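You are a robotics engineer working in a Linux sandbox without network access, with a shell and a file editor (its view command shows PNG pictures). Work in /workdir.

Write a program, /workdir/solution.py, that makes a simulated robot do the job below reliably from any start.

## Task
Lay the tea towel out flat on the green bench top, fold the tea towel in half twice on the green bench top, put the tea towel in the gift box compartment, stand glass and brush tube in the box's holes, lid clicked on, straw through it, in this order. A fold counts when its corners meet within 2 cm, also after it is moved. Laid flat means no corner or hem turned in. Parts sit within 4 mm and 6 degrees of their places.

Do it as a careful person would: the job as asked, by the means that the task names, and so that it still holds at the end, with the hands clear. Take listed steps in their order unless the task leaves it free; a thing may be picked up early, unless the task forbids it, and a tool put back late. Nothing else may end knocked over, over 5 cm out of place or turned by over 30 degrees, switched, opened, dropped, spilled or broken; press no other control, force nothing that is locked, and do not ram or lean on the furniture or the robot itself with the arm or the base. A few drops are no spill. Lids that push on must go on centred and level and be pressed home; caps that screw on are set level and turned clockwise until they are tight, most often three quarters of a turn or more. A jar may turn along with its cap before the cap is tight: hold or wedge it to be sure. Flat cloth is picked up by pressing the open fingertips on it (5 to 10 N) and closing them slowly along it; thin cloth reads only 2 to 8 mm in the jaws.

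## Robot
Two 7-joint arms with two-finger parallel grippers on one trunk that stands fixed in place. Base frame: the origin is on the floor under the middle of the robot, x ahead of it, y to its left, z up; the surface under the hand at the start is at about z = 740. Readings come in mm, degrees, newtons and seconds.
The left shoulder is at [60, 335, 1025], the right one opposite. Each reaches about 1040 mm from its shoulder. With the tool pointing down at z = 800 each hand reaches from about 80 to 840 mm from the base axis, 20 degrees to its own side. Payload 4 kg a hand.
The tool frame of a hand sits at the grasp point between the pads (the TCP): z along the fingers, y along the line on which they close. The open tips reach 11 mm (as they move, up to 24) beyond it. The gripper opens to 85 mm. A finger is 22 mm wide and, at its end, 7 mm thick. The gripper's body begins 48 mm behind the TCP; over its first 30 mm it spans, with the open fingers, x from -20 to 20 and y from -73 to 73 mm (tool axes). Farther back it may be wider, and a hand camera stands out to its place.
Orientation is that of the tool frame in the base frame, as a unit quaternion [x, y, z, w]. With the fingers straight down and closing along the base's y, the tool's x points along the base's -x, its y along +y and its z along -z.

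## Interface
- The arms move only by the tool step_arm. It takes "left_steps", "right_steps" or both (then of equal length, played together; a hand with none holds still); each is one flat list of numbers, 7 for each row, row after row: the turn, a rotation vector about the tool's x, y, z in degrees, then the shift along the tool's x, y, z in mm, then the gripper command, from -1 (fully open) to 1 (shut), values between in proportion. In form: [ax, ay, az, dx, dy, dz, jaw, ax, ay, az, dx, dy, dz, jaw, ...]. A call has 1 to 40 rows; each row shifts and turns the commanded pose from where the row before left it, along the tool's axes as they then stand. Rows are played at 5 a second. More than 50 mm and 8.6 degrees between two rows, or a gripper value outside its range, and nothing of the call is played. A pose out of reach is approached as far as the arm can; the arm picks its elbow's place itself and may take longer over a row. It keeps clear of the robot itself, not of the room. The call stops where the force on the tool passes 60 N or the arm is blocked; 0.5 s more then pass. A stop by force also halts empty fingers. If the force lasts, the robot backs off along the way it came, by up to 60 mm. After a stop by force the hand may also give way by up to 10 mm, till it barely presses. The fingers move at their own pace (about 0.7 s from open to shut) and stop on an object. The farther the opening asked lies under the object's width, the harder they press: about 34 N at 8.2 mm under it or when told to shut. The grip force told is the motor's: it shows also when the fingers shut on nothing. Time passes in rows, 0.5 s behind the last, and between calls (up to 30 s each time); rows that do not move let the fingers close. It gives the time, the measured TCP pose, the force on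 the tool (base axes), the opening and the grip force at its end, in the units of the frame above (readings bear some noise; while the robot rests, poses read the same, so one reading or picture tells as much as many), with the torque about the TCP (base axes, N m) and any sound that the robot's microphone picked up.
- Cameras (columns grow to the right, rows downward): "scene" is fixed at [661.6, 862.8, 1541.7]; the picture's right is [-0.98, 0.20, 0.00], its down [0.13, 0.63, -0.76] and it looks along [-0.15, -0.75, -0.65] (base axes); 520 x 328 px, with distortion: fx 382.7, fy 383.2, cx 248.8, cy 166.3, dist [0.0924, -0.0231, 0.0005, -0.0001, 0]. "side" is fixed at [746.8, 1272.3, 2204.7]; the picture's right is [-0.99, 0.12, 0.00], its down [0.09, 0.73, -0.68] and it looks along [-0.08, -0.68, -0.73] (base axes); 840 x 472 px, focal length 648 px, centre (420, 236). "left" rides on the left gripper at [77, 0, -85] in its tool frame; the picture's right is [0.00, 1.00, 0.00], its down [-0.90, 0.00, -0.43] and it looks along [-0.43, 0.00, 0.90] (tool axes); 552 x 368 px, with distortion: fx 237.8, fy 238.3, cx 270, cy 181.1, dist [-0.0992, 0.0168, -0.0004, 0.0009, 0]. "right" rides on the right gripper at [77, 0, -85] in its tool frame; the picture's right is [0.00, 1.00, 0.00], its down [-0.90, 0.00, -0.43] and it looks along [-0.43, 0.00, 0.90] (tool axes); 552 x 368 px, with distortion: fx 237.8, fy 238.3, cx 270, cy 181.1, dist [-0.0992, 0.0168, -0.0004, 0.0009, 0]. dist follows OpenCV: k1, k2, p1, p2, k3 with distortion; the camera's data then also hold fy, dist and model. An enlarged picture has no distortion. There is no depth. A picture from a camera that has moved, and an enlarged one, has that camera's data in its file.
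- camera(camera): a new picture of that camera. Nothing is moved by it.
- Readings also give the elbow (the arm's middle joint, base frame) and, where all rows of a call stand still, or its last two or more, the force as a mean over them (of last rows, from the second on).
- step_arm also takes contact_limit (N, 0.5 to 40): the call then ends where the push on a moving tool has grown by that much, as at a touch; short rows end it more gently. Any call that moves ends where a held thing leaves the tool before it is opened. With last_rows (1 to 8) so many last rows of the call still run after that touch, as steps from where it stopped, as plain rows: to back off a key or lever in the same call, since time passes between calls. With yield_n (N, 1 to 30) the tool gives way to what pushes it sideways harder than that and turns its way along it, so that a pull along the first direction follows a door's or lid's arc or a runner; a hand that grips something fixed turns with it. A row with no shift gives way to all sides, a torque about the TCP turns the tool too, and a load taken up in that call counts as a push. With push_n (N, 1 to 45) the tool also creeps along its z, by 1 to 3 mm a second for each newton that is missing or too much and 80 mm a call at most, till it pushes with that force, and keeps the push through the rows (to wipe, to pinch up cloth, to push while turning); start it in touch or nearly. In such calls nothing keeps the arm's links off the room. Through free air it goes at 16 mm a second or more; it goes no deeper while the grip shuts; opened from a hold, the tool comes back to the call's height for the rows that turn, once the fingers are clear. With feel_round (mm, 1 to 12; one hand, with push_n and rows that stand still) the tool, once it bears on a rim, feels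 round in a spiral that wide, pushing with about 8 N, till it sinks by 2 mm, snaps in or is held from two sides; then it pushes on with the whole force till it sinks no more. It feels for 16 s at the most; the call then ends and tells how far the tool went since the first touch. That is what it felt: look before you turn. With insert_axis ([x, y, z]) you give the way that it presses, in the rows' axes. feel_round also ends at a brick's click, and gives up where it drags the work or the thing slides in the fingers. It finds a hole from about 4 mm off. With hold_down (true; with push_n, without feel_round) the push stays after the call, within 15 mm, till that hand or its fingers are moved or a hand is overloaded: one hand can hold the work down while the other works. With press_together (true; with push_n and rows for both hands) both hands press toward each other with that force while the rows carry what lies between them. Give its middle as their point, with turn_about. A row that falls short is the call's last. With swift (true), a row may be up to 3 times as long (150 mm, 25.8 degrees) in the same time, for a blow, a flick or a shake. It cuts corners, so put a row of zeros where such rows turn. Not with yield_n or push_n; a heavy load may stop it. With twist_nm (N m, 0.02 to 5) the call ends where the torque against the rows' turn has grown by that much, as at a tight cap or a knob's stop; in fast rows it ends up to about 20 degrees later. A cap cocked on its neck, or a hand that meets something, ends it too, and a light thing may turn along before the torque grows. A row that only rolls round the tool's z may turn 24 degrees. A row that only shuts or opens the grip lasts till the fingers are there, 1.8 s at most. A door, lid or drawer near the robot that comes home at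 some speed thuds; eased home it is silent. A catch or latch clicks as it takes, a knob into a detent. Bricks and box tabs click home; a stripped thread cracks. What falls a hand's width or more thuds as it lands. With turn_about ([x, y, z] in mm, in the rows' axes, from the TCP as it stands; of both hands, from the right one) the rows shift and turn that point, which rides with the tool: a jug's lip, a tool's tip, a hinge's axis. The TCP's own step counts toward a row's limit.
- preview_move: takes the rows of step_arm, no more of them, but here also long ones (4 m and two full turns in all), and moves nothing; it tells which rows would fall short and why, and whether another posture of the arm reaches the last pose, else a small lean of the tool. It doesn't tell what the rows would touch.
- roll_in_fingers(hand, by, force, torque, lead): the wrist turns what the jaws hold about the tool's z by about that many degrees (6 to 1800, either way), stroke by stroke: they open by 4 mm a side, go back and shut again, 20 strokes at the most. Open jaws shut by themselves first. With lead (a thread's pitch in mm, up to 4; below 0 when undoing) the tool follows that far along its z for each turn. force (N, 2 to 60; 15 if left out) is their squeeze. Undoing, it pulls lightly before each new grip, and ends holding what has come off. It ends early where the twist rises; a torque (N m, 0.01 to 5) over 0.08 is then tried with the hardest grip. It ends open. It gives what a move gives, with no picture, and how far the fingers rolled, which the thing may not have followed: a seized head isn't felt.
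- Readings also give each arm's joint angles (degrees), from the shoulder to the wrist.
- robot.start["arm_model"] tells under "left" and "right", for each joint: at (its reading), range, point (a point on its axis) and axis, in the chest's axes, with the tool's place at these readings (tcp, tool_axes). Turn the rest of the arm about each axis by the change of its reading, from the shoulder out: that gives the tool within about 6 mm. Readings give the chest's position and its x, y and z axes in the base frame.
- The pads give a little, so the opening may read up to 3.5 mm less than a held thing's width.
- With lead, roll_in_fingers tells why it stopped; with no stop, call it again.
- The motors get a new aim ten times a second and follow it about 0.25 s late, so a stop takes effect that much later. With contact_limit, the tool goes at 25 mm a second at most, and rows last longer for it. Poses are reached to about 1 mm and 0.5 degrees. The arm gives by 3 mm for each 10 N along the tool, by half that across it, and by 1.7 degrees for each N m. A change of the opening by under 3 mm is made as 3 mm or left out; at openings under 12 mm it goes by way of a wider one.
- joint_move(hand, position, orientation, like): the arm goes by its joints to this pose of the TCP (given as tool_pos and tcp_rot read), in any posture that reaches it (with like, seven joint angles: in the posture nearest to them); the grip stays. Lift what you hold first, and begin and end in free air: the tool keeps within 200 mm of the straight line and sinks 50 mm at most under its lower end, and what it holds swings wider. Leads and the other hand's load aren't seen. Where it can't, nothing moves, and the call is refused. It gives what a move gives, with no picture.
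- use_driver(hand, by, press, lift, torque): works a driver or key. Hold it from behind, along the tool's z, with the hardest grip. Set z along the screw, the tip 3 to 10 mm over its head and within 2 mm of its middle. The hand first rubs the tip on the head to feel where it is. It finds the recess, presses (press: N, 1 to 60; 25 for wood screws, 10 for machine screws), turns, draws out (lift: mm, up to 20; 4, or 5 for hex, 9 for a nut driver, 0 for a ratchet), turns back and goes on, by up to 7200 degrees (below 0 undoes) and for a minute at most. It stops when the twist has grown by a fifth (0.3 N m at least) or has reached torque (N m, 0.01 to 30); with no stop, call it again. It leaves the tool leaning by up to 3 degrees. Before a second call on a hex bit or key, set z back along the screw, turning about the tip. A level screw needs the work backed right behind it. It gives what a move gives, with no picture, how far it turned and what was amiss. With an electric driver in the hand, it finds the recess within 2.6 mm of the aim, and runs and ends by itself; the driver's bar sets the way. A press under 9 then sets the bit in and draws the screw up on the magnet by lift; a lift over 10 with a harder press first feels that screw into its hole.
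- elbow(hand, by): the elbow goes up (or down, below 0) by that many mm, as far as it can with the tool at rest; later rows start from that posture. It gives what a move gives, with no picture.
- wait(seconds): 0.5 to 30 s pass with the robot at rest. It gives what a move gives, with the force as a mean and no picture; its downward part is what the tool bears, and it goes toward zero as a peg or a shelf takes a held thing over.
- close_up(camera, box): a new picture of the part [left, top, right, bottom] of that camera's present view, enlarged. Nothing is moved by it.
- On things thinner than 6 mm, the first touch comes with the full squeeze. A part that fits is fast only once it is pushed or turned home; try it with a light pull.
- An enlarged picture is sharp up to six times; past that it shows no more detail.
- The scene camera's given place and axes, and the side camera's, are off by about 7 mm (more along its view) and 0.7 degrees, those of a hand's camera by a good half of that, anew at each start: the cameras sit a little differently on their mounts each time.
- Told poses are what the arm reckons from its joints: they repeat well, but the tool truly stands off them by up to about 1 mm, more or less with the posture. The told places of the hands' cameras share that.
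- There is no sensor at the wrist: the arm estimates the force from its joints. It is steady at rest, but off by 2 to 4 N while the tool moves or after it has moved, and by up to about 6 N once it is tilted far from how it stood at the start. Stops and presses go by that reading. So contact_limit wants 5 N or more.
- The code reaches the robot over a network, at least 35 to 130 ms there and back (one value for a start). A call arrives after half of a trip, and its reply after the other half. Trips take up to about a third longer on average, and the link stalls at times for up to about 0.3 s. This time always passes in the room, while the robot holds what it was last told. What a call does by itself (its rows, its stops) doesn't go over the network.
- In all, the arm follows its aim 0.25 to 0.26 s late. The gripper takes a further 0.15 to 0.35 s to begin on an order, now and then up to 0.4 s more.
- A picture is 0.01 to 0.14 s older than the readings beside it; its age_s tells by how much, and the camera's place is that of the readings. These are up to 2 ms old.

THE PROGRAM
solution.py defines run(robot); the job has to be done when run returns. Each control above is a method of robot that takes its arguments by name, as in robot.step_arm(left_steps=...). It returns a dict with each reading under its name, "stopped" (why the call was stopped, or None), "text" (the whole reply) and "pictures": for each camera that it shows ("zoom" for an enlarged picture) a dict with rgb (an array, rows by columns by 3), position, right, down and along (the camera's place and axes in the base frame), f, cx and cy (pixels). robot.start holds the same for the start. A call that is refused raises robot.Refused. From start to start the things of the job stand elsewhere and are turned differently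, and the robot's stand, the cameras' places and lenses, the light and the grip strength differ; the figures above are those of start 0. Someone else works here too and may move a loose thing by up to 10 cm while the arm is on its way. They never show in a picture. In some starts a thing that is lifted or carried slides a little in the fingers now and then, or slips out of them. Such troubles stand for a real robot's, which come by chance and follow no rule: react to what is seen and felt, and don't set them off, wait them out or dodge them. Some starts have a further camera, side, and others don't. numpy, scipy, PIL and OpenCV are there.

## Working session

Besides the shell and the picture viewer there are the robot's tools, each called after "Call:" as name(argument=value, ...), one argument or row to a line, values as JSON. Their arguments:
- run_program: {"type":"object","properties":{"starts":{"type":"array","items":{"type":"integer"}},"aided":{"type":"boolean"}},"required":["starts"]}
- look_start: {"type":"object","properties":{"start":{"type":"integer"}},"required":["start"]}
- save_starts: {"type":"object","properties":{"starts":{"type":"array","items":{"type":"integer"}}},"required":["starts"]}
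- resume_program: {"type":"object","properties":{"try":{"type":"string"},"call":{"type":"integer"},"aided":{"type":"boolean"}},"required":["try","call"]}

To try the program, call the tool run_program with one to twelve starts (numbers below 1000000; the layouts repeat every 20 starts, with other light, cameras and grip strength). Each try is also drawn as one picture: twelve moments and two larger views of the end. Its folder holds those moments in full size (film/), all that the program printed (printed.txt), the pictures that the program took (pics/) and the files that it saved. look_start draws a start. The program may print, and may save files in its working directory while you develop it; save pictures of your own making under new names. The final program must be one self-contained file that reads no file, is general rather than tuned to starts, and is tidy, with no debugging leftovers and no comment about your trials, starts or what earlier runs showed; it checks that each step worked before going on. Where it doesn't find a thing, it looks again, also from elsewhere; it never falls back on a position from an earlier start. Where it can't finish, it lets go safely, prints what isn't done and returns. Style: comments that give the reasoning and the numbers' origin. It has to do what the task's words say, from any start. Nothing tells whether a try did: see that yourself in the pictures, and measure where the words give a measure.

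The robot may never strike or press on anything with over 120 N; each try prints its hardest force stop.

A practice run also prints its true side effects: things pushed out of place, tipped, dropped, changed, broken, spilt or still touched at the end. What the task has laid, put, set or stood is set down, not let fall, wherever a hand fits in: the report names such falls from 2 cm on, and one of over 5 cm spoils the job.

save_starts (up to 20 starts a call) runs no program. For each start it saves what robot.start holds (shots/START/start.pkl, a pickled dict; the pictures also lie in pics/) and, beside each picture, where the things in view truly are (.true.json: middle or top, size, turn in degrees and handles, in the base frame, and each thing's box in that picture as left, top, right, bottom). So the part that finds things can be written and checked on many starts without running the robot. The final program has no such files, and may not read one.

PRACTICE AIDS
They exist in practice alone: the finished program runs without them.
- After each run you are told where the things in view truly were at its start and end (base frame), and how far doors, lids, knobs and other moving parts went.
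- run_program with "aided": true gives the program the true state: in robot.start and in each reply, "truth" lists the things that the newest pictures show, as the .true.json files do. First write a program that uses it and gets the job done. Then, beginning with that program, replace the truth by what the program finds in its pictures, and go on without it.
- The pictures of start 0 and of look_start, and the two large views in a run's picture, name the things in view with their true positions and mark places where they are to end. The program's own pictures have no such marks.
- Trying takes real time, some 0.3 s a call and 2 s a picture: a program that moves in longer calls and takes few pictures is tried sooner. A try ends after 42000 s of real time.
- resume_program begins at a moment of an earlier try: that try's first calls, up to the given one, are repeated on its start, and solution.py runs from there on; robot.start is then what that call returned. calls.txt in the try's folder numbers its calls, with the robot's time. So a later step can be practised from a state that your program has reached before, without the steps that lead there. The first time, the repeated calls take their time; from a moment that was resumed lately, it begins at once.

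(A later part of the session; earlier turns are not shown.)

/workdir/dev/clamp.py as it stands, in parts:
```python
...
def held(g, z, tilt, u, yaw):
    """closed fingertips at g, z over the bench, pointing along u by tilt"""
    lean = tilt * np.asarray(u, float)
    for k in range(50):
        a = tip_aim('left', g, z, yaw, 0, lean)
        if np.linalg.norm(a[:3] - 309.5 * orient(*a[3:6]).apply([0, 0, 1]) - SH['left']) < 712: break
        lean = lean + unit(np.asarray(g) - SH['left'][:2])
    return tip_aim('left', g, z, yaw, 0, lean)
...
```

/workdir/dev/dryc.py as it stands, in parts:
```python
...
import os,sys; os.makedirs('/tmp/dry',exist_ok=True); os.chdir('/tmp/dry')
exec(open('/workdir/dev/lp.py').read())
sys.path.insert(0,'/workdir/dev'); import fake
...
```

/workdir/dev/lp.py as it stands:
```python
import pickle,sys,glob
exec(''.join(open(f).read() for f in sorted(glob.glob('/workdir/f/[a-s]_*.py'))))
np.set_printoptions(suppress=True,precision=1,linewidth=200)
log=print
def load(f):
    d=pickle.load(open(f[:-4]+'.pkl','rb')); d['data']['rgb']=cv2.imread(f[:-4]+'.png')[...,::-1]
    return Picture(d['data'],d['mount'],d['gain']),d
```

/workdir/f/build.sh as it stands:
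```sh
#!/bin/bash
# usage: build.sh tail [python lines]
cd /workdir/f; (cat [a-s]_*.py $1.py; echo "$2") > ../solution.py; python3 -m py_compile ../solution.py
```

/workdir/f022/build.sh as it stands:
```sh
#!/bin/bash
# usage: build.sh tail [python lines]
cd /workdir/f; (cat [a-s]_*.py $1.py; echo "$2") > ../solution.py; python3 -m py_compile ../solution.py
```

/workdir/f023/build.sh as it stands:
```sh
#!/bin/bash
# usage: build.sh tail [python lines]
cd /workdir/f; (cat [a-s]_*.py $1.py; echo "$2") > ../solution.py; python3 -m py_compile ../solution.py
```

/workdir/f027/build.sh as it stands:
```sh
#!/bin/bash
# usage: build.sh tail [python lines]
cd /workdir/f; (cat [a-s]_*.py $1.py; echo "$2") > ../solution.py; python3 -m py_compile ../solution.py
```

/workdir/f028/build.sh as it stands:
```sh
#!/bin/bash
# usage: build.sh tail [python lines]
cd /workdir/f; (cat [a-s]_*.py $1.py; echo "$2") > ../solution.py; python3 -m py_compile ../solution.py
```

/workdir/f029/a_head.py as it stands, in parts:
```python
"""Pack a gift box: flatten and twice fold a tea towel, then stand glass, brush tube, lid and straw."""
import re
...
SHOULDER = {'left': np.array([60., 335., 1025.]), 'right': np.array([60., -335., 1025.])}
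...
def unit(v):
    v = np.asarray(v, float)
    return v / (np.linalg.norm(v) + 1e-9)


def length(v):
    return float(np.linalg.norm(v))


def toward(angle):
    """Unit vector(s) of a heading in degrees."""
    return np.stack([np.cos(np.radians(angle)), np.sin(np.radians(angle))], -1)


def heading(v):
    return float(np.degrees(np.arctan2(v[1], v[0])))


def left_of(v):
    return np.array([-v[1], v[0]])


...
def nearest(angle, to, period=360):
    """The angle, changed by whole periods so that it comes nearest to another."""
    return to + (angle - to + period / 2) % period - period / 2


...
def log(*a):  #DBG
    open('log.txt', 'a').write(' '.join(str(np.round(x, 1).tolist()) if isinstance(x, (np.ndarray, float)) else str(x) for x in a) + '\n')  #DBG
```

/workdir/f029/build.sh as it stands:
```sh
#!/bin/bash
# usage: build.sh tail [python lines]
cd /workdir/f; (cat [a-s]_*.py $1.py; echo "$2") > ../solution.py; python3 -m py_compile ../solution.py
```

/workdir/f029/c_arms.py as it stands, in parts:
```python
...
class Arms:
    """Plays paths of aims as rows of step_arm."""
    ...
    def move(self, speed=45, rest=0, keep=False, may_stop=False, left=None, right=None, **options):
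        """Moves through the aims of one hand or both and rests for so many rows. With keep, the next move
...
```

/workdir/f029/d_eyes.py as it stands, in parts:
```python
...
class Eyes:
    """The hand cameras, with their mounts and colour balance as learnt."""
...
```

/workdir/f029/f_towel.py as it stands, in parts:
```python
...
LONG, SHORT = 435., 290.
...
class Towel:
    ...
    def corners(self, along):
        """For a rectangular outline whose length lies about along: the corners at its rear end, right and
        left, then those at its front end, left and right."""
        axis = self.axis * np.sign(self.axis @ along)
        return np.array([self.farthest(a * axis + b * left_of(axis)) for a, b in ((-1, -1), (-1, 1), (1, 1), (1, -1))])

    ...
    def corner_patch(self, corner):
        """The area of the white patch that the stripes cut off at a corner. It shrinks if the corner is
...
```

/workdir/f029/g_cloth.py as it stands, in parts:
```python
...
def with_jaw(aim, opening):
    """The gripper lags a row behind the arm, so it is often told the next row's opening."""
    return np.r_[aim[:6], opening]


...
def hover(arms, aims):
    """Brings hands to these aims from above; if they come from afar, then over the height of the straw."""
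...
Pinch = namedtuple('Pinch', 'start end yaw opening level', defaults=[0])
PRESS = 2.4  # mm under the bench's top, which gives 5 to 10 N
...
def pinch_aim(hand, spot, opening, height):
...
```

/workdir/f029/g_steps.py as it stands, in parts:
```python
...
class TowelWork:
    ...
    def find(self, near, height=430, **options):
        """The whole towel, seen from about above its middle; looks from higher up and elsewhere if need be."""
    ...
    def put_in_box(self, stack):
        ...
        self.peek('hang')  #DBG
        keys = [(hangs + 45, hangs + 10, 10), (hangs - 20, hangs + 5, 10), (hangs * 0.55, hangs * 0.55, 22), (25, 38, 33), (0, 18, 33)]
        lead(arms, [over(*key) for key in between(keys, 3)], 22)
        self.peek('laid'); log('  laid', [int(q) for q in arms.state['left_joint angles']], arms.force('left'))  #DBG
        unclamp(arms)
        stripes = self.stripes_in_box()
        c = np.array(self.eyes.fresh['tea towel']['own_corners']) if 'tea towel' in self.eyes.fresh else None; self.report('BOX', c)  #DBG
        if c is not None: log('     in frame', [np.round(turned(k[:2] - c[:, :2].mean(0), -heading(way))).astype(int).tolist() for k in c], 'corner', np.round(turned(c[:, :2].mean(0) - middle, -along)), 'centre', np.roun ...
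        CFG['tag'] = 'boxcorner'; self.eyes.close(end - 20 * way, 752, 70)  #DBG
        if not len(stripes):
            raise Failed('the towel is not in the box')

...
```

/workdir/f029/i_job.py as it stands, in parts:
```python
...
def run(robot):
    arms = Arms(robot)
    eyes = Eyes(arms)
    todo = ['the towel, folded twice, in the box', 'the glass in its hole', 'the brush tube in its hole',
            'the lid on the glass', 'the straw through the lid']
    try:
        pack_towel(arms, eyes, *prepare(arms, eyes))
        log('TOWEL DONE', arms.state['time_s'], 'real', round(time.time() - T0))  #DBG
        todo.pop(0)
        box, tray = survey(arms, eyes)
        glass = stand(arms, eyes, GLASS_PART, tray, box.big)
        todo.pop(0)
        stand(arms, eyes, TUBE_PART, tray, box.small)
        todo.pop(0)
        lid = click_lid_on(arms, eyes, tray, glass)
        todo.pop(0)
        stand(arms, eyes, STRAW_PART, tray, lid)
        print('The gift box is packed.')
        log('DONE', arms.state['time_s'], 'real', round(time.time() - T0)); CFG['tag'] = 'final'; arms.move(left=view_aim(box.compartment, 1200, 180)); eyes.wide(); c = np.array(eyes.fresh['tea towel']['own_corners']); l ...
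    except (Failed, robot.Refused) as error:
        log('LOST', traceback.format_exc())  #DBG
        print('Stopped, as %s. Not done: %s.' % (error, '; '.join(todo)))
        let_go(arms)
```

View /tmp/a.png

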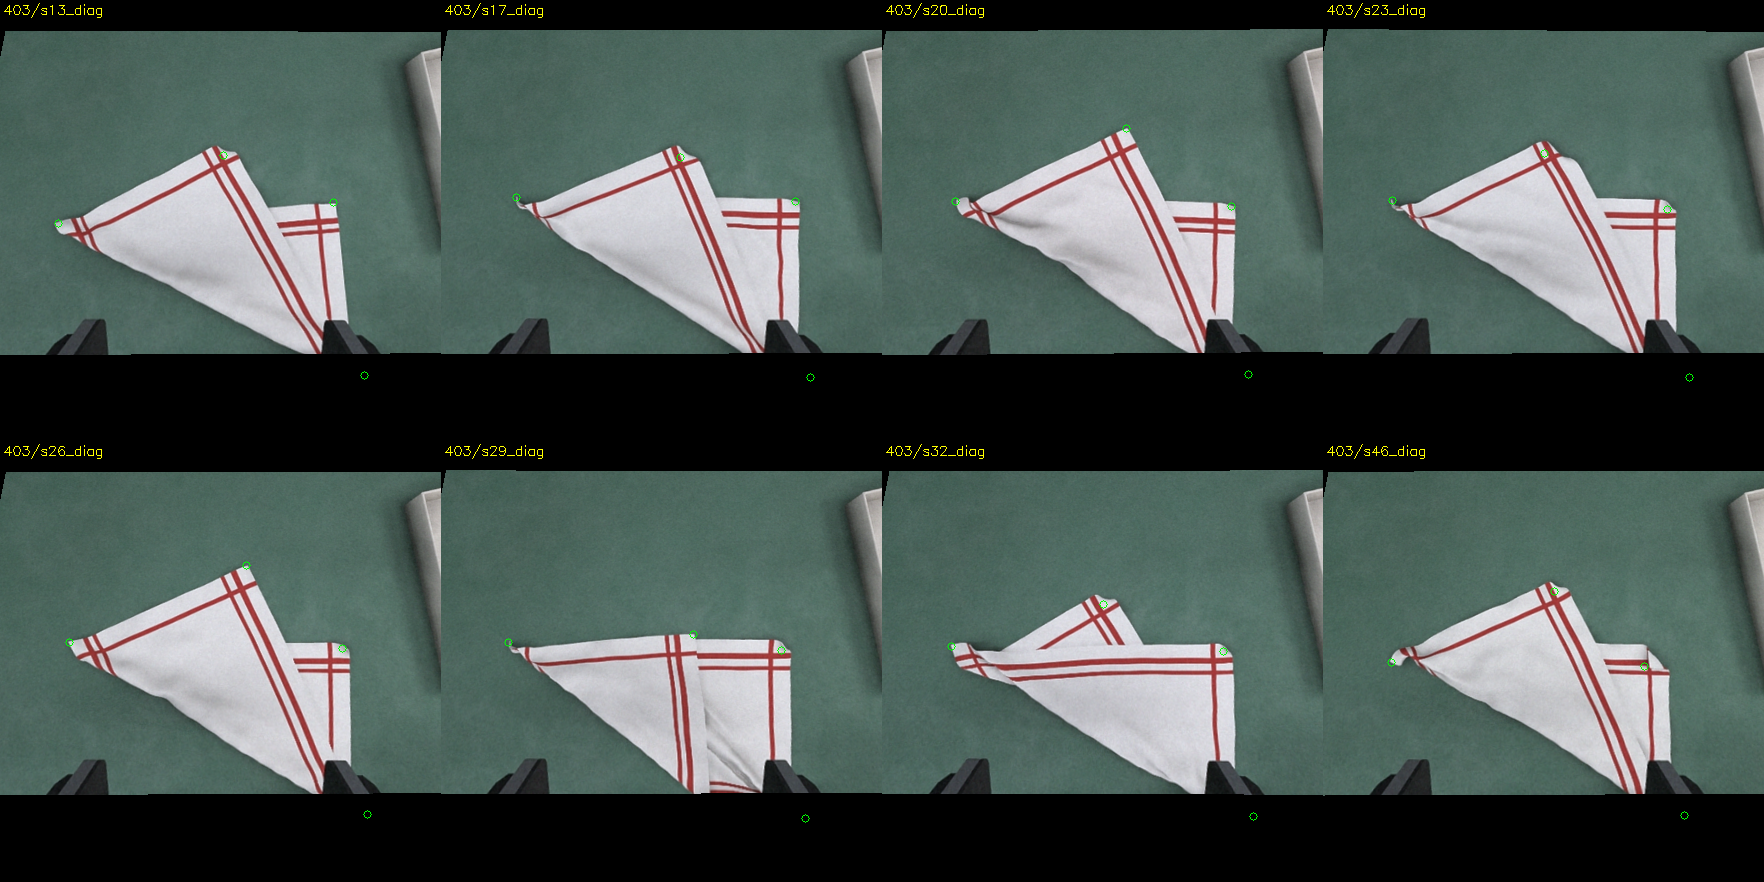

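```bash
cd /workdir; cat > dev/f2stat.py <<'EOF'
exec(open('/workdir/dev/lp.py').read())
# per second fold: corners (in stack frame, from the bottom corner) on the bench and in the box; order: bottom, 2nd, 3rd, top
for run in sys.argv[1:]:
  for d in sorted(glob.glob(f'runs/{run}_start*')):
    fs=sorted(glob.glob(d+'/s*.pkl'),key=lambda f:int(f.split('/s')[-1].split('_')[0])); line=None
    for f in fs:
        tag=f.split('_')[-1][:-4]; D=pickle.load(open(f,'rb')); t=D['truth'].get('tea towel')
        if not t: continue
        c=np.array(t['own_corners'])
        if tag=='end' and len(set(np.argsort(c[:,0])[:2]))==2 and np.ptp(c[:,0])>300: endc=c
        if tag=='far':
            o=np.argsort(endc[:,0]); held,rest=o[:2],o[2:]; held=held[np.argsort(-endc[held,2])]
            low=held[1]; b=[k for k in rest if (k-low)%2][0]; m=[k for k in rest if k!=b][0]; order=[b,m,held[0],low]
            droop=(endc[held]-[0,0,740])[:,2].astype(int).tolist()
        if tag=='fold2':
            q=c[order]-[*c[order[:2],:2].mean(0),740]; line=f"{d[5:].replace('_start','/')} droop {droop} bench {q.round().astype(int).tolist()} {max(length(a-b) for a in c for b in c):.0f}"
        if tag=='boxcorner' and line:
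            cen=np.array((t.get('centre') or t.get('top'))[:2]); w=unit(c[:,:2].mean(0)-cen)
            q=c[order]-[*c[order[:2],:2].mean(0),744]; side=0
            r=np.c_[q[:,:2]@w,q[:,:2]@left_of(w),q[:,2]]
            print(line,'| box(diag)',r.round().astype(int).tolist(),f'{max(length(a-b) for a in c for b in c):.0f}'); line=None
EOF
python3 dev/f2stat.py 027 029 | sed 's/, /,/g'; grep -h "carry" runs/029_start*/log.txt | cut -c1-50; for f in runs/027_start*/log.txt; do grep -E "^THIRD" $f | sed 's/.*\] [0-9]* //' | tr '\n' ' '; done
```

```text
027/0 droop [4,-9] bench [[-2,0,1],[2,0,3],[-6,0,4],[-4,-1,6]] 8 | box(diag) [[-2,0,7],[2,0,5],[0,-12,3],[5,-12,1]] 15
027/1 droop [-2,-14] bench [[-2,0,1],[2,0,2],[-6,4,7],[-6,4,15]] 15 | box(diag) [[1,0,1],[-1,0,3],[-7,9,7],[-7,10,17]] 21
027/1 droop [11,-9] bench [[1,0,1],[-1,0,3],[-11,2,6],[-20,3,23]] 31 | box(diag) [[1,0,1],[-1,0,5],[-10,12,8],[-18,19,23]] 35
027/11 droop [6,-9] bench [[-3,-1,1],[3,1,2],[-7,4,3],[-5,2,8]] 10 | box(diag) [[-4,0,8],[4,0,7],[-1,-11,7],[6,-11,3]] 16
027/12 droop [2,-11] bench [[-3,1,1],[3,-1,3],[-13,-3,6],[-9,-4,14]] 17 | box(diag) [[-4,-1,12],[4,1,4],[-7,-10,3],[1,-8,1]] 15
027/12 droop [0,-12] bench [[-2,0,6],[2,0,9],[-10,2,6],[-11,2,12]] 13 | box(diag) [[-3,1,5],[3,-1,3],[-3,-9,3],[0,-13,1]] 16
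027/14 droop [0,-11] bench [[-2,0,1],[2,0,3],[-8,0,5],[-6,0,8]] 9 | box(diag) [[-2,-1,7],[2,1,4],[-3,-11,3],[2,-13,1]] 15
027/14 droop [2,-12] bench [[-1,0,1],[1,0,9],[-10,2,8],[-5,4,11]] 12 | box(diag) [[-5,0,15],[5,0,7],[0,-12,4],[8,-17,1]] 26
027/16 droop [-3,-9] bench [[0,0,1],[0,0,3],[-1,-7,5],[-6,-4,6]] 9 | box(diag) [[-1,0,13],[1,0,7],[-1,-2,5],[-2,-9,4]] 13
027/2 droop [20,-3] bench [[-2,0,1],[2,0,2],[-10,-12,4],[-4,-2,17]] 17 | box(diag) [[0,1,4],[0,-1,7],[-9,0,7],[-6,2,9]] 10
027/4 droop [-3,-10] bench [[-1,2,3],[1,-2,9],[-10,-6,14],[-5,-3,18]] 16 | box(diag) [[-2,0,5],[2,0,3],[-3,-7,3],[5,-10,1]] 12
027/7 droop [11,-8] bench [[-2,0,1],[2,0,2],[-7,1,4],[-5,1,5]] 9 | box(diag) [[-1,-1,8],[1,1,7],[0,-10,6],[6,-10,2]] 14
027/9 droop [2,-6] bench [[-2,2,1],[2,-2,2],[-8,8,5],[-5,4,5]] 14 | box(diag) [[-3,-4,13],[3,4,12],[1,-15,3],[8,-16,1]] 23
027/9 droop [-4,-14] bench [[0,0,1],[0,0,3],[-11,15,7],[-11,18,13]] 24 | box(diag) [[-6,-13,21],[6,13,29],[26,-1,2],[27,-8,1]] 41
029/402 droop [2,-12] bench [[-2,0,1],[2,0,3],[8,-6,2],[12,-4,12]] 19 | box(diag) [[0,2,1],[0,-2,5],[1,-7,6],[4,-8,12]] 15
029/404 droop [-10,-20] bench [[0,1,1],[0,-1,3],[10,0,5],[4,-8,22]] 23 | box(diag) [[-1,0,8],[1,0,7],[11,-2,3],[14,-2,1]] 17
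029/405 droop [-7,-9] bench [[0,0,1],[0,0,3],[6,0,5],[2,-2,16]] 15 | box(diag) [[0,2,9],[0,-2,9],[7,0,3],[10,-3,1]] 14
029/408 droop [2,-2] bench [[-2,1,2],[2,-1,8],[6,-6,6],[4,-3,10]] 11 | box(diag) [[-2,2,1],[2,-2,12],[2,-6,11],[1,-3,16]] 16
029/410 droop [-2,-17] bench [[1,0,1],[-1,0,2],[9,-2,2],[-3,-14,26]] 29 | box(diag) [[1,1,11],[-1,-1,10],[12,3,8],[13,-1,1]] 17
029/413 droop [10,-10] bench [[0,0,5],[0,0,7],[0,-1,9],[-8,-11,28]] 27 | box(diag) [[-1,0,11],[1,0,10],[3,-1,8],[6,-2,1]] 13
029/415 droop [9,-5] bench [[-3,2,1],[3,-2,2],[6,-8,3],[10,-7,9]] 18 | box(diag) [[-4,-2,9],[4,2,6],[5,6,5],[9,5,3]] 16
029/417 droop [1,-7] bench [[-2,1,3],[2,-1,4],[-2,-2,5],[0,-4,6]] 6 | box(diag) [[-2,-1,6],[2,1,5],[3,-5,4],[7,-8,3]] 12
029/418 droop [1,-11] bench [[-2,0,1],[2,0,2],[6,-4,5],[8,-2,9]] 13 | box(diag) [[-2,0,10],[2,0,7],[7,0,3],[13,-3,1]] 18
029/419 droop [-7,-15] bench [[-1,0,1],[1,0,4],[11,-8,18],[14,-6,20]] 25 | box(diag) [[-2,-1,10],[2,1,9],[13,8,4],[19,4,1]] 23
  carry way -13.1 side 1 yaw 256.9 end [563.4, 110
  carry way -13.2 side -1 yaw 76.8 end [575.1, 27.
  carry way -36.1 side -1 yaw 53.9 end [513.4, 30.
  carry way -44.6 side 1 yaw 225.4 end [639.7, 73.
  carry way -37.5 side -1 yaw 52.5 end [478.3, -11
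  carry way -48.1 side -1 yaw 41.9 end [518.6, 87.
  carry way -32.2 side -1 yaw 57.8 end [520.6, 185
  carry way -23.7 side -1 yaw 66.3 end [500.4, 7.2
  carry way -11.0 side -1 yaw 79.0 end [500.2, -15
  carry way -31.8 side -1 yaw 58.2 end [514.3, 103
[0.0, -1.5] [-1.0, -0.5] [-1.5, -1.0] [-2.0, -1.6] [-1.0, -0.3] [-0.5, -0.6] [-1.5, -3.7] [-0.5, -1.8] [-1.5, 0.2] [-3.0, -3.8] [-0.5, -0.8] [-2.0, -3.8] [-1.0, -1.3] [-9.5, -17.3] [1.5, -2.2] [-4.0, -18.8] [2.5, -2.1] [-16.5, -36.5] [-3.0, -1.1] [-2.0, -1.2] [-1.0, -3.0] [-0.5, -3.8] [-1.5, -3.6] [-1.0, -3.1] [-1.5, -0.4] [19.0, -53.7] [1.0, -3.2] [-8.0, -19.4] [43.0, -68.9] [-1.5, 1.1] [-15.5, -33.9] [-12.0, -16.4] [-19.5, -34.1] [-0.5, -1.0] [-1.5, -2.9] [-2.0, -3.2] [-1.0, -3.4] 
```

```bash
cd /workdir; awk '$2>60 && $2<132' runs/029_start403/calls.txt | tr '\n' ';' | sed 's/ s step_arm//g'; echo; awk '$2>238 && $2<262' runs/029_start403/calls.txt | tr '\n' ';' | sed 's/ s step_arm//g'
cat > f/t_res.py <<'EOF'
import glob
def setup(robot, run, shut=()):
    arms = Arms(robot); eyes = Eyes(arms); D = f'/workdir/runs/{run}/'
    for f in sorted(glob.glob(D + 's1[0-4]_*.pkl')):
        d = pickle.load(open(f, 'rb')); eyes.mount[d['hand']], eyes.gain[d['hand']] = d['mount'], d['gain']
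    for h in shut: arms.aim[h][6] = 0
    work = TowelWork.__new__(TowelWork); work.arms, work.eyes, work.box = arms, eyes, None
    _, work.edge, _, work.y0 = [float(w) if w[0].isdigit() else w for w in next(l for l in open(D + 'log.txt') if l.startswith('edge')).split()]
    work.aside = np.array([work.edge + 150, work.y0 - 280, 1030, -135, 0, 0, 85]); CFG['budget'] = 1e9
    return arms, eyes, work
def state(work, tag):
    towel = work.find((work.edge + 200, work.y0 + LONG / 2), tag=tag); c = towel.corners(Y)
    z = [int(towel.true[np.argmin(np.linalg.norm(towel.true[:, :2] - q, axis=1)), 2] - 740) for q in c]
    off = [int(np.min(np.linalg.norm(towel.true[:, :2] - q, axis=1))) for q in c]
    line = ' '.join(map(str, ['STATE', tag, round(float(towel.area) / LONG / SHORT, 2), [int(towel.corner_patch(q)) for q in c], np.linalg.norm(c - np.roll(c, -1, axis=0), axis=1).astype(int).tolist(), 'skew', round(length(c[0] - c[2]) - length(c[1] - c[3])), 'z', z, 'off', off]))
    log(line); print(line)
    return towel
def ruck(arms, corner, out, inside, opening, least):
    """partial pinch across the diagonal and back"""
    at = corner - inside * out
    yaw = nearest(heading(out), 180 + heading(at - SHOULDER['left'][:2]), 180)
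    spot = Pinch(at, at, yaw, opening); aim = lambda o, h: pinch_aim('left', spot, o, h)
    hover(arms, {'left': aim(opening, 55)})
    arms.move(speed=30, keep=True, left=aim(opening, 9)); arms.move(speed=6, keep=True, left=aim(opening, -PRESS))
    n = int(np.ceil((opening - least) / 11.5)); os_ = [*np.linspace(opening, least, n + 1), least, *np.linspace(least, 85, n + 2), 85]
    path = [with_jaw(aim(a, -PRESS), b) for a, b in zip(os_, os_[1:])]
    for i, p in enumerate(path): p[:2] += (-1) ** i * toward(yaw)
    arms.move(left=path + [aim(85, 8), aim(85, 50)])
def run(robot):
    try: exp(robot)
    except Exception: print(traceback.format_exc())
EOF
f/build.sh t_res "
def exp(robot):
    arms, eyes, work = setup(robot, '029_start403')
    t = state(work, 'a'); fr = t.frame(Y); out = unit(unit(fr[3] - fr[2]) + unit(fr[3] - fr[0]))
    ruck(arms, fr[3], out, 50, 80, 30); state(work, 'b')
"
```

```text
32 61.1;33 62.0;34 63.0;35 66.0;36 67.3;37 68.3;38 69.2;39 72.0;40 75.3;41 79.5;42 82.7;43 85.2;44 85.2 s close_up;45 88.4;46 89.4;47 90.3;48 93.0;49 98.3;50 102.5;51 104.9;52 109.2;53 109.2 s close_up;54 111.9;55 121.2;56 128.0;57 131.0;58 131.1 s close_up;
104 238.8;105 239.7;106 242.4;107 247.9;108 252.1;109 254.4;110 258.4;111 258.4 s close_up;112 261.4;
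```

```bash
cd /workdir; ls; ls f; wc -l f/*.py; cat f/a_head.py f/c_arms.py
```

```text
__pycache__
dev
f
f022
f023
f027
f028
f029
pics
runs
shots
solution.py
start0
v
a_head.py
b_picture.py
build.sh
c_arms.py
d_eyes.py
e_scene.py
f_towel.py
g_cloth.py
g_steps.py
h_rigid.py
i_job.py
t_exp2.py
t_res.py
t_rigid.py
t_run.py
   57 f/a_head.py
   85 f/b_picture.py
  178 f/c_arms.py
  171 f/d_eyes.py
   63 f/e_scene.py
  106 f/f_towel.py
  221 f/g_cloth.py
  397 f/g_steps.py
  231 f/h_rigid.py
   48 f/i_job.py
   27 f/t_exp2.py
   31 f/t_res.py
    5 f/t_rigid.py
    5 f/t_run.py
 1625 total
"""Pack a gift box: flatten and twice fold a tea towel, then stand glass, brush tube, lid and straw."""
import re
from collections import namedtuple

import cv2
import numpy as np
from scipy.optimize import least_squares
from scipy.spatial.transform import Rotation

BENCH = 740.0
SHOULDER = {'left': np.array([60., 335., 1025.]), 'right': np.array([60., -335., 1025.])}
HANDS = ('left', 'right')
KEEP = np.nan  # in an aim: leave this value as it is


class Failed(Exception):
    """A step did not work."""


# ---------------------------------------------------------------- plane geometry

def unit(v):
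    v = np.asarray(v, float)
    return v / (np.linalg.norm(v) + 1e-9)


def length(v):
    return float(np.linalg.norm(v))


def toward(angle):
    """Unit vector(s) of a heading in degrees."""
    return np.stack([np.cos(np.radians(angle)), np.sin(np.radians(angle))], -1)


def heading(v):
    return float(np.degrees(np.arctan2(v[1], v[0])))


def left_of(v):
    return np.array([-v[1], v[0]])


def turned(v, angle):
    c, s = toward(angle)
    return np.array([c * v[0] - s * v[1], s * v[0] + c * v[1]])


def nearest(angle, to, period=360):
    """The angle, changed by whole periods so that it comes nearest to another."""
    return to + (angle - to + period / 2) % period - period / 2


import time, pickle, traceback  #DBG
T0 = time.time(); CFG = {}; NSHOT = [0]  #DBG
def log(*a):  #DBG
    open('log.txt', 'a').write(' '.join(str(np.round(x, 1).tolist()) if isinstance(x, (np.ndarray, float)) else str(x) for x in a) + '\n')  #DBG
# ---------------------------------------------------------------- arms
# An aim is [x, y, z, yaw, lean x, lean y, opening]: the TCP, the hand's turn about the vertical
# (its camera then lies toward yaw + 180), the way and angle by which the fingers point off the
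# vertical, and the opening. Yaws do not wrap: the left wrist turns through about 60..330 degrees,
# the right one through -330..-60.

CAMERA = np.array([77., 0., -85.])  # in the tool frame
CAMERA_TILT = 25.5  # a hand leaned by this much toward its camera's side looks straight down
WRIST_BACK = 309.5  # from the TCP to the wrist's centre, by the arm model
WRIST_REACH = 710.0  # shoulder to wrist: 735 with the elbow straight, less a reserve


def orientation(yaw, lean_x=0., lean_y=0.):
    return (Rotation.from_rotvec([lean_y, -lean_x, 0], degrees=True)
            * Rotation.from_euler('z', yaw, degrees=True) * Rotation.from_quat([0, 1, 0, 0]))


def finger_axis(lean):
    angle = np.radians(np.linalg.norm(lean, axis=-1, keepdims=True))
    return np.concatenate([np.radians(lean) * np.sinc(angle / np.pi), -np.cos(angle)], -1)


def tip_length(opening):
    """How far the fingertips reach beyond the TCP: 24 shut and 11 open, as they swing on 57 mm links."""
    return 24 - 57.15 + np.sqrt(57.15 ** 2 - (opening / 2 - 5.5) ** 2)


def lean_to_reach(hand, point, lean=(0., 0.), way=None, reach=WRIST_REACH):
    """The lean, increased along way (away from the shoulder if None) until the point is in reach."""
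    way = unit(np.asarray(point[:2]) - SHOULDER[hand][:2] if way is None else way)
    leans = np.asarray(lean) + np.arange(0, 60, 0.5)[:, None] * way
    needs = np.linalg.norm(point - WRIST_BACK * finger_axis(leans) - SHOULDER[hand], axis=1)
    return leans[int(np.argmin(np.maximum(needs, reach)))]


def raised(hand, aim, z):
    point = np.r_[aim[:2], max(aim[2], z)]
    return np.r_[point, aim[3], lean_to_reach(hand, point, aim[4:6], reach=715), aim[6]]


def view_aim(xy, z, yaw, tilt=CAMERA_TILT, opening=85.):
    """The aim that puts the hand's camera at xy, z."""
    lean = -tilt * toward(yaw)
    return np.array([*(np.array([*xy, z]) - orientation(yaw, *lean).apply(CAMERA)), yaw, *lean, opening])


class Arms:
    """Plays paths of aims as rows of step_arm."""

    def __init__(self, robot):
        self.robot, self.state = robot, robot.start
        self.aim, self.heard, self.lost_at = {}, '', None
        for hand in HANDS:
            # The last joint's angle, counted from the forearm's heading, tells on which turn the yaw is.
            roll = (180 - self.state[hand + '_joint angles'][6]) * (1 if hand == 'left' else -1)
            yaw = heading(self.position(hand) - self.state[hand + '_elbow']) + roll
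            self.aim[hand] = np.array([0, 0, 0, yaw, 0, 0, self.opening(hand)], float)
            self._aim_as_measured(hand)

    def position(self, hand):
        return np.array(self.state[hand + '_tool_pos'], float)

    def rotation(self, hand):
        return Rotation.from_quat(self.state[hand + '_tcp_rot'])

    def opening(self, hand):
        return self.state[hand + '_gripper_width']

    def force(self, hand):
        return np.array(self.state[hand + '_wrist_force'], float)

    def tip(self, hand):
        return self.position(hand) + self.rotation(hand).apply([0, 0, tip_length(self.aim[hand][6])])

    def shifted(self, hand, dx=0., dy=0., dz=0., opening=KEEP):
        return np.array([*(self.aim[hand][:3] + [dx, dy, dz]), *self.aim[hand][3:6], opening])

    def lifted(self, hand, z):
        """The present aim, raised to the height z at least; the hand leans further if the reach asks for it."""
        return raised(hand, self.aim[hand], z)

    def _aim_as_measured(self, hand):
        down = self.rotation(hand).apply([0, 0, 1])
        lean = unit(down[:2]) * np.degrees(np.arccos(min(1, -down[2])))
        yaw = 180 - (orientation(180, *lean).inv() * self.rotation(hand)).as_rotvec(degrees=True)[2]
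        self.aim[hand] = np.array([*self.position(hand), nearest(yaw, self.aim[hand][3]), *lean, self.aim[hand][6]])

    def _rows(self, paths, speed):
        """Cuts the paths into rows of at most speed mm and 8 degrees; the hands reach their aims together."""
        rows = {hand: [self.aim[hand]] for hand in paths}
        for k in range(max(map(len, paths.values()))):
            steps = {hand: np.nan_to_num(path[min(k, len(path) - 1)] - rows[hand][-1]) for hand, path in paths.items()}
            pace = speed[k] if np.ndim(speed) else speed
            # On a leaned hand, changes of yaw and lean partly add up.
            turn = max(np.sqrt(s[3:6] @ s[3:6] + abs(s[3]) * length(s[4:6])) for s in steps.values())
            count = int(np.ceil(max(1, turn / 8, *(length(s[:3]) / pace for s in steps.values())) - 1e-6))
            for hand, step in steps.items():
                start = rows[hand][-1]
                rows[hand] += [start + step * (i + 1) / count for i in range(count)]
        return {hand: aims[1:] for hand, aims in rows.items()}

    def _play(self, rows, **options):
        for hand, aims in rows.items():
            steps = []
            for aim in aims:
                into_tool = orientation(*self.aim[hand][3:6]).inv()
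                steps += [*(into_tool * orientation(*aim[3:6])).as_rotvec(degrees=True),
                          *into_tool.apply(aim[:3] - self.aim[hand][:3]), np.clip(1 - aim[6] / 42.5, -1, 1)]
                self.aim[hand] = aim.copy()
            options[hand + '_steps'] = [float(s) for s in steps]
        self.state = self.robot.step_arm(**options)
        self.heard += str(self.state.get('heard', ''))
        if self.state['stopped'] and 'as much as was asked' not in self.state['stopped']: log('  STOP', self.state['stopped'][:150])  #DBG
        extra = [l for l in self.state['text'].split('\n') if l and not l.startswith(('left_', 'right_', 'time_s', 'chest', 'truth', 'left joints', 'right joints', 'stopped in', 'stops so far'))]  #DBG
        if extra: log('  TEXT', ' | '.join(extra)[:300])  #DBG
        return self.state['stopped']

    def _error(self, hands):
        return max(length(self.position(hand) - self.aim[hand][:3]) for hand in hands)

    def home(self, hand):
        """Brings an empty hand high over the bench, and its arm into the plain posture."""
        side = 1 if hand == 'left' else -1
        self.move(may_stop=True, **{hand: [self.lifted(hand, 950), [480, 335 * side, 1100, 180 * side, 0, 0, KEEP]]})
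        try:
            self.state = self.robot.joint_move(hand=hand, position=[480, 335 * side, 1100], like=[0, 25, 0, 80, 0, 75, 0],
                                               orientation=orientation(180).as_quat().tolist())
        except self.robot.Refused:
            log('  HOME REFUSED')  #DBG
            return
        self.aim[hand][3] = 180 * side
        self._aim_as_measured(hand)
        log('  HOME', hand, self.state[hand + '_joint angles'])  #DBG

    def unwind(self, hand):
        """Near the trunk the shoulder or the wrist may swing over into its mirror posture, in which joints
        soon meet their ends. This brings the arm of an empty hand back from there."""
        joints = self.state[hand + '_joint angles']
        if joints[1] < -25 or max(abs(joints[2]), abs(joints[4])) > 125:
            log('  UNWIND', hand, joints)  #DBG
            self.home(hand)

    def move(self, speed=45, rest=0, keep=False, may_stop=False, left=None, right=None, **options):
        """Moves through the aims of one hand or both and rests for so many rows. With keep, the next move
        goes on from the commanded pose, which keeps up a press; else from the measured one, which
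        takes up the arm's error. Gives the reason of a stop; without may_stop, a stop is a failure."""
        paths = {hand: np.atleast_2d(np.array(path, float))
                 for hand, path in zip(HANDS, (left, right)) if path is not None}
        rows = {hand: aims + aims[-1:] * rest for hand, aims in self._rows(paths, speed).items()}
        stop = None
        while not stop and any(rows.values()):
            part = {hand: aims[:40] for hand, aims in rows.items()}
            stop, done = self._play(part, **options), 40
            if stop:
                row = re.search(r'row (\d+)', stop)
                done = int(row.group(1)) if row else 1
                for hand, aims in part.items():
                    self.aim[hand][[3, 6]] = aims[min(max(done, 1), len(aims)) - 1][[3, 6]]
                    self._aim_as_measured(hand)
            elif not options and self._error(part) > 14:  # the arm may only be late, as when its elbow swings
                log('  SHORT', [(h, self.position(h), self.aim[h].round(), self.state[h + '_joint angles']) for h in part])  #DBG
                stop = self._play({hand: aims[-1:] * 5 for hand, aims in part.items()})
                keep = keep and self._error(part) < 14
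                stop = stop or ('the arm does not reach its aim' if self._error(part) > 25 else None)
            rows = {hand: aims[done:] for hand, aims in rows.items()}
            if stop and 'left the tool' in stop:
                # Also told when cloth merely shifts in the jaws: go on, the callers check their grips.
                stop, self.lost_at = None, self.position('left')[:2]
                if any(rows.values()):
                    rows = self._rows({hand: np.array(aims) for hand, aims in rows.items()}, 49)
        if stop or not (keep or 'contact_limit' in options):
            for hand in paths:
                self._aim_as_measured(hand)
        if stop and not may_stop:
            raise Failed(stop)
        return stop
```

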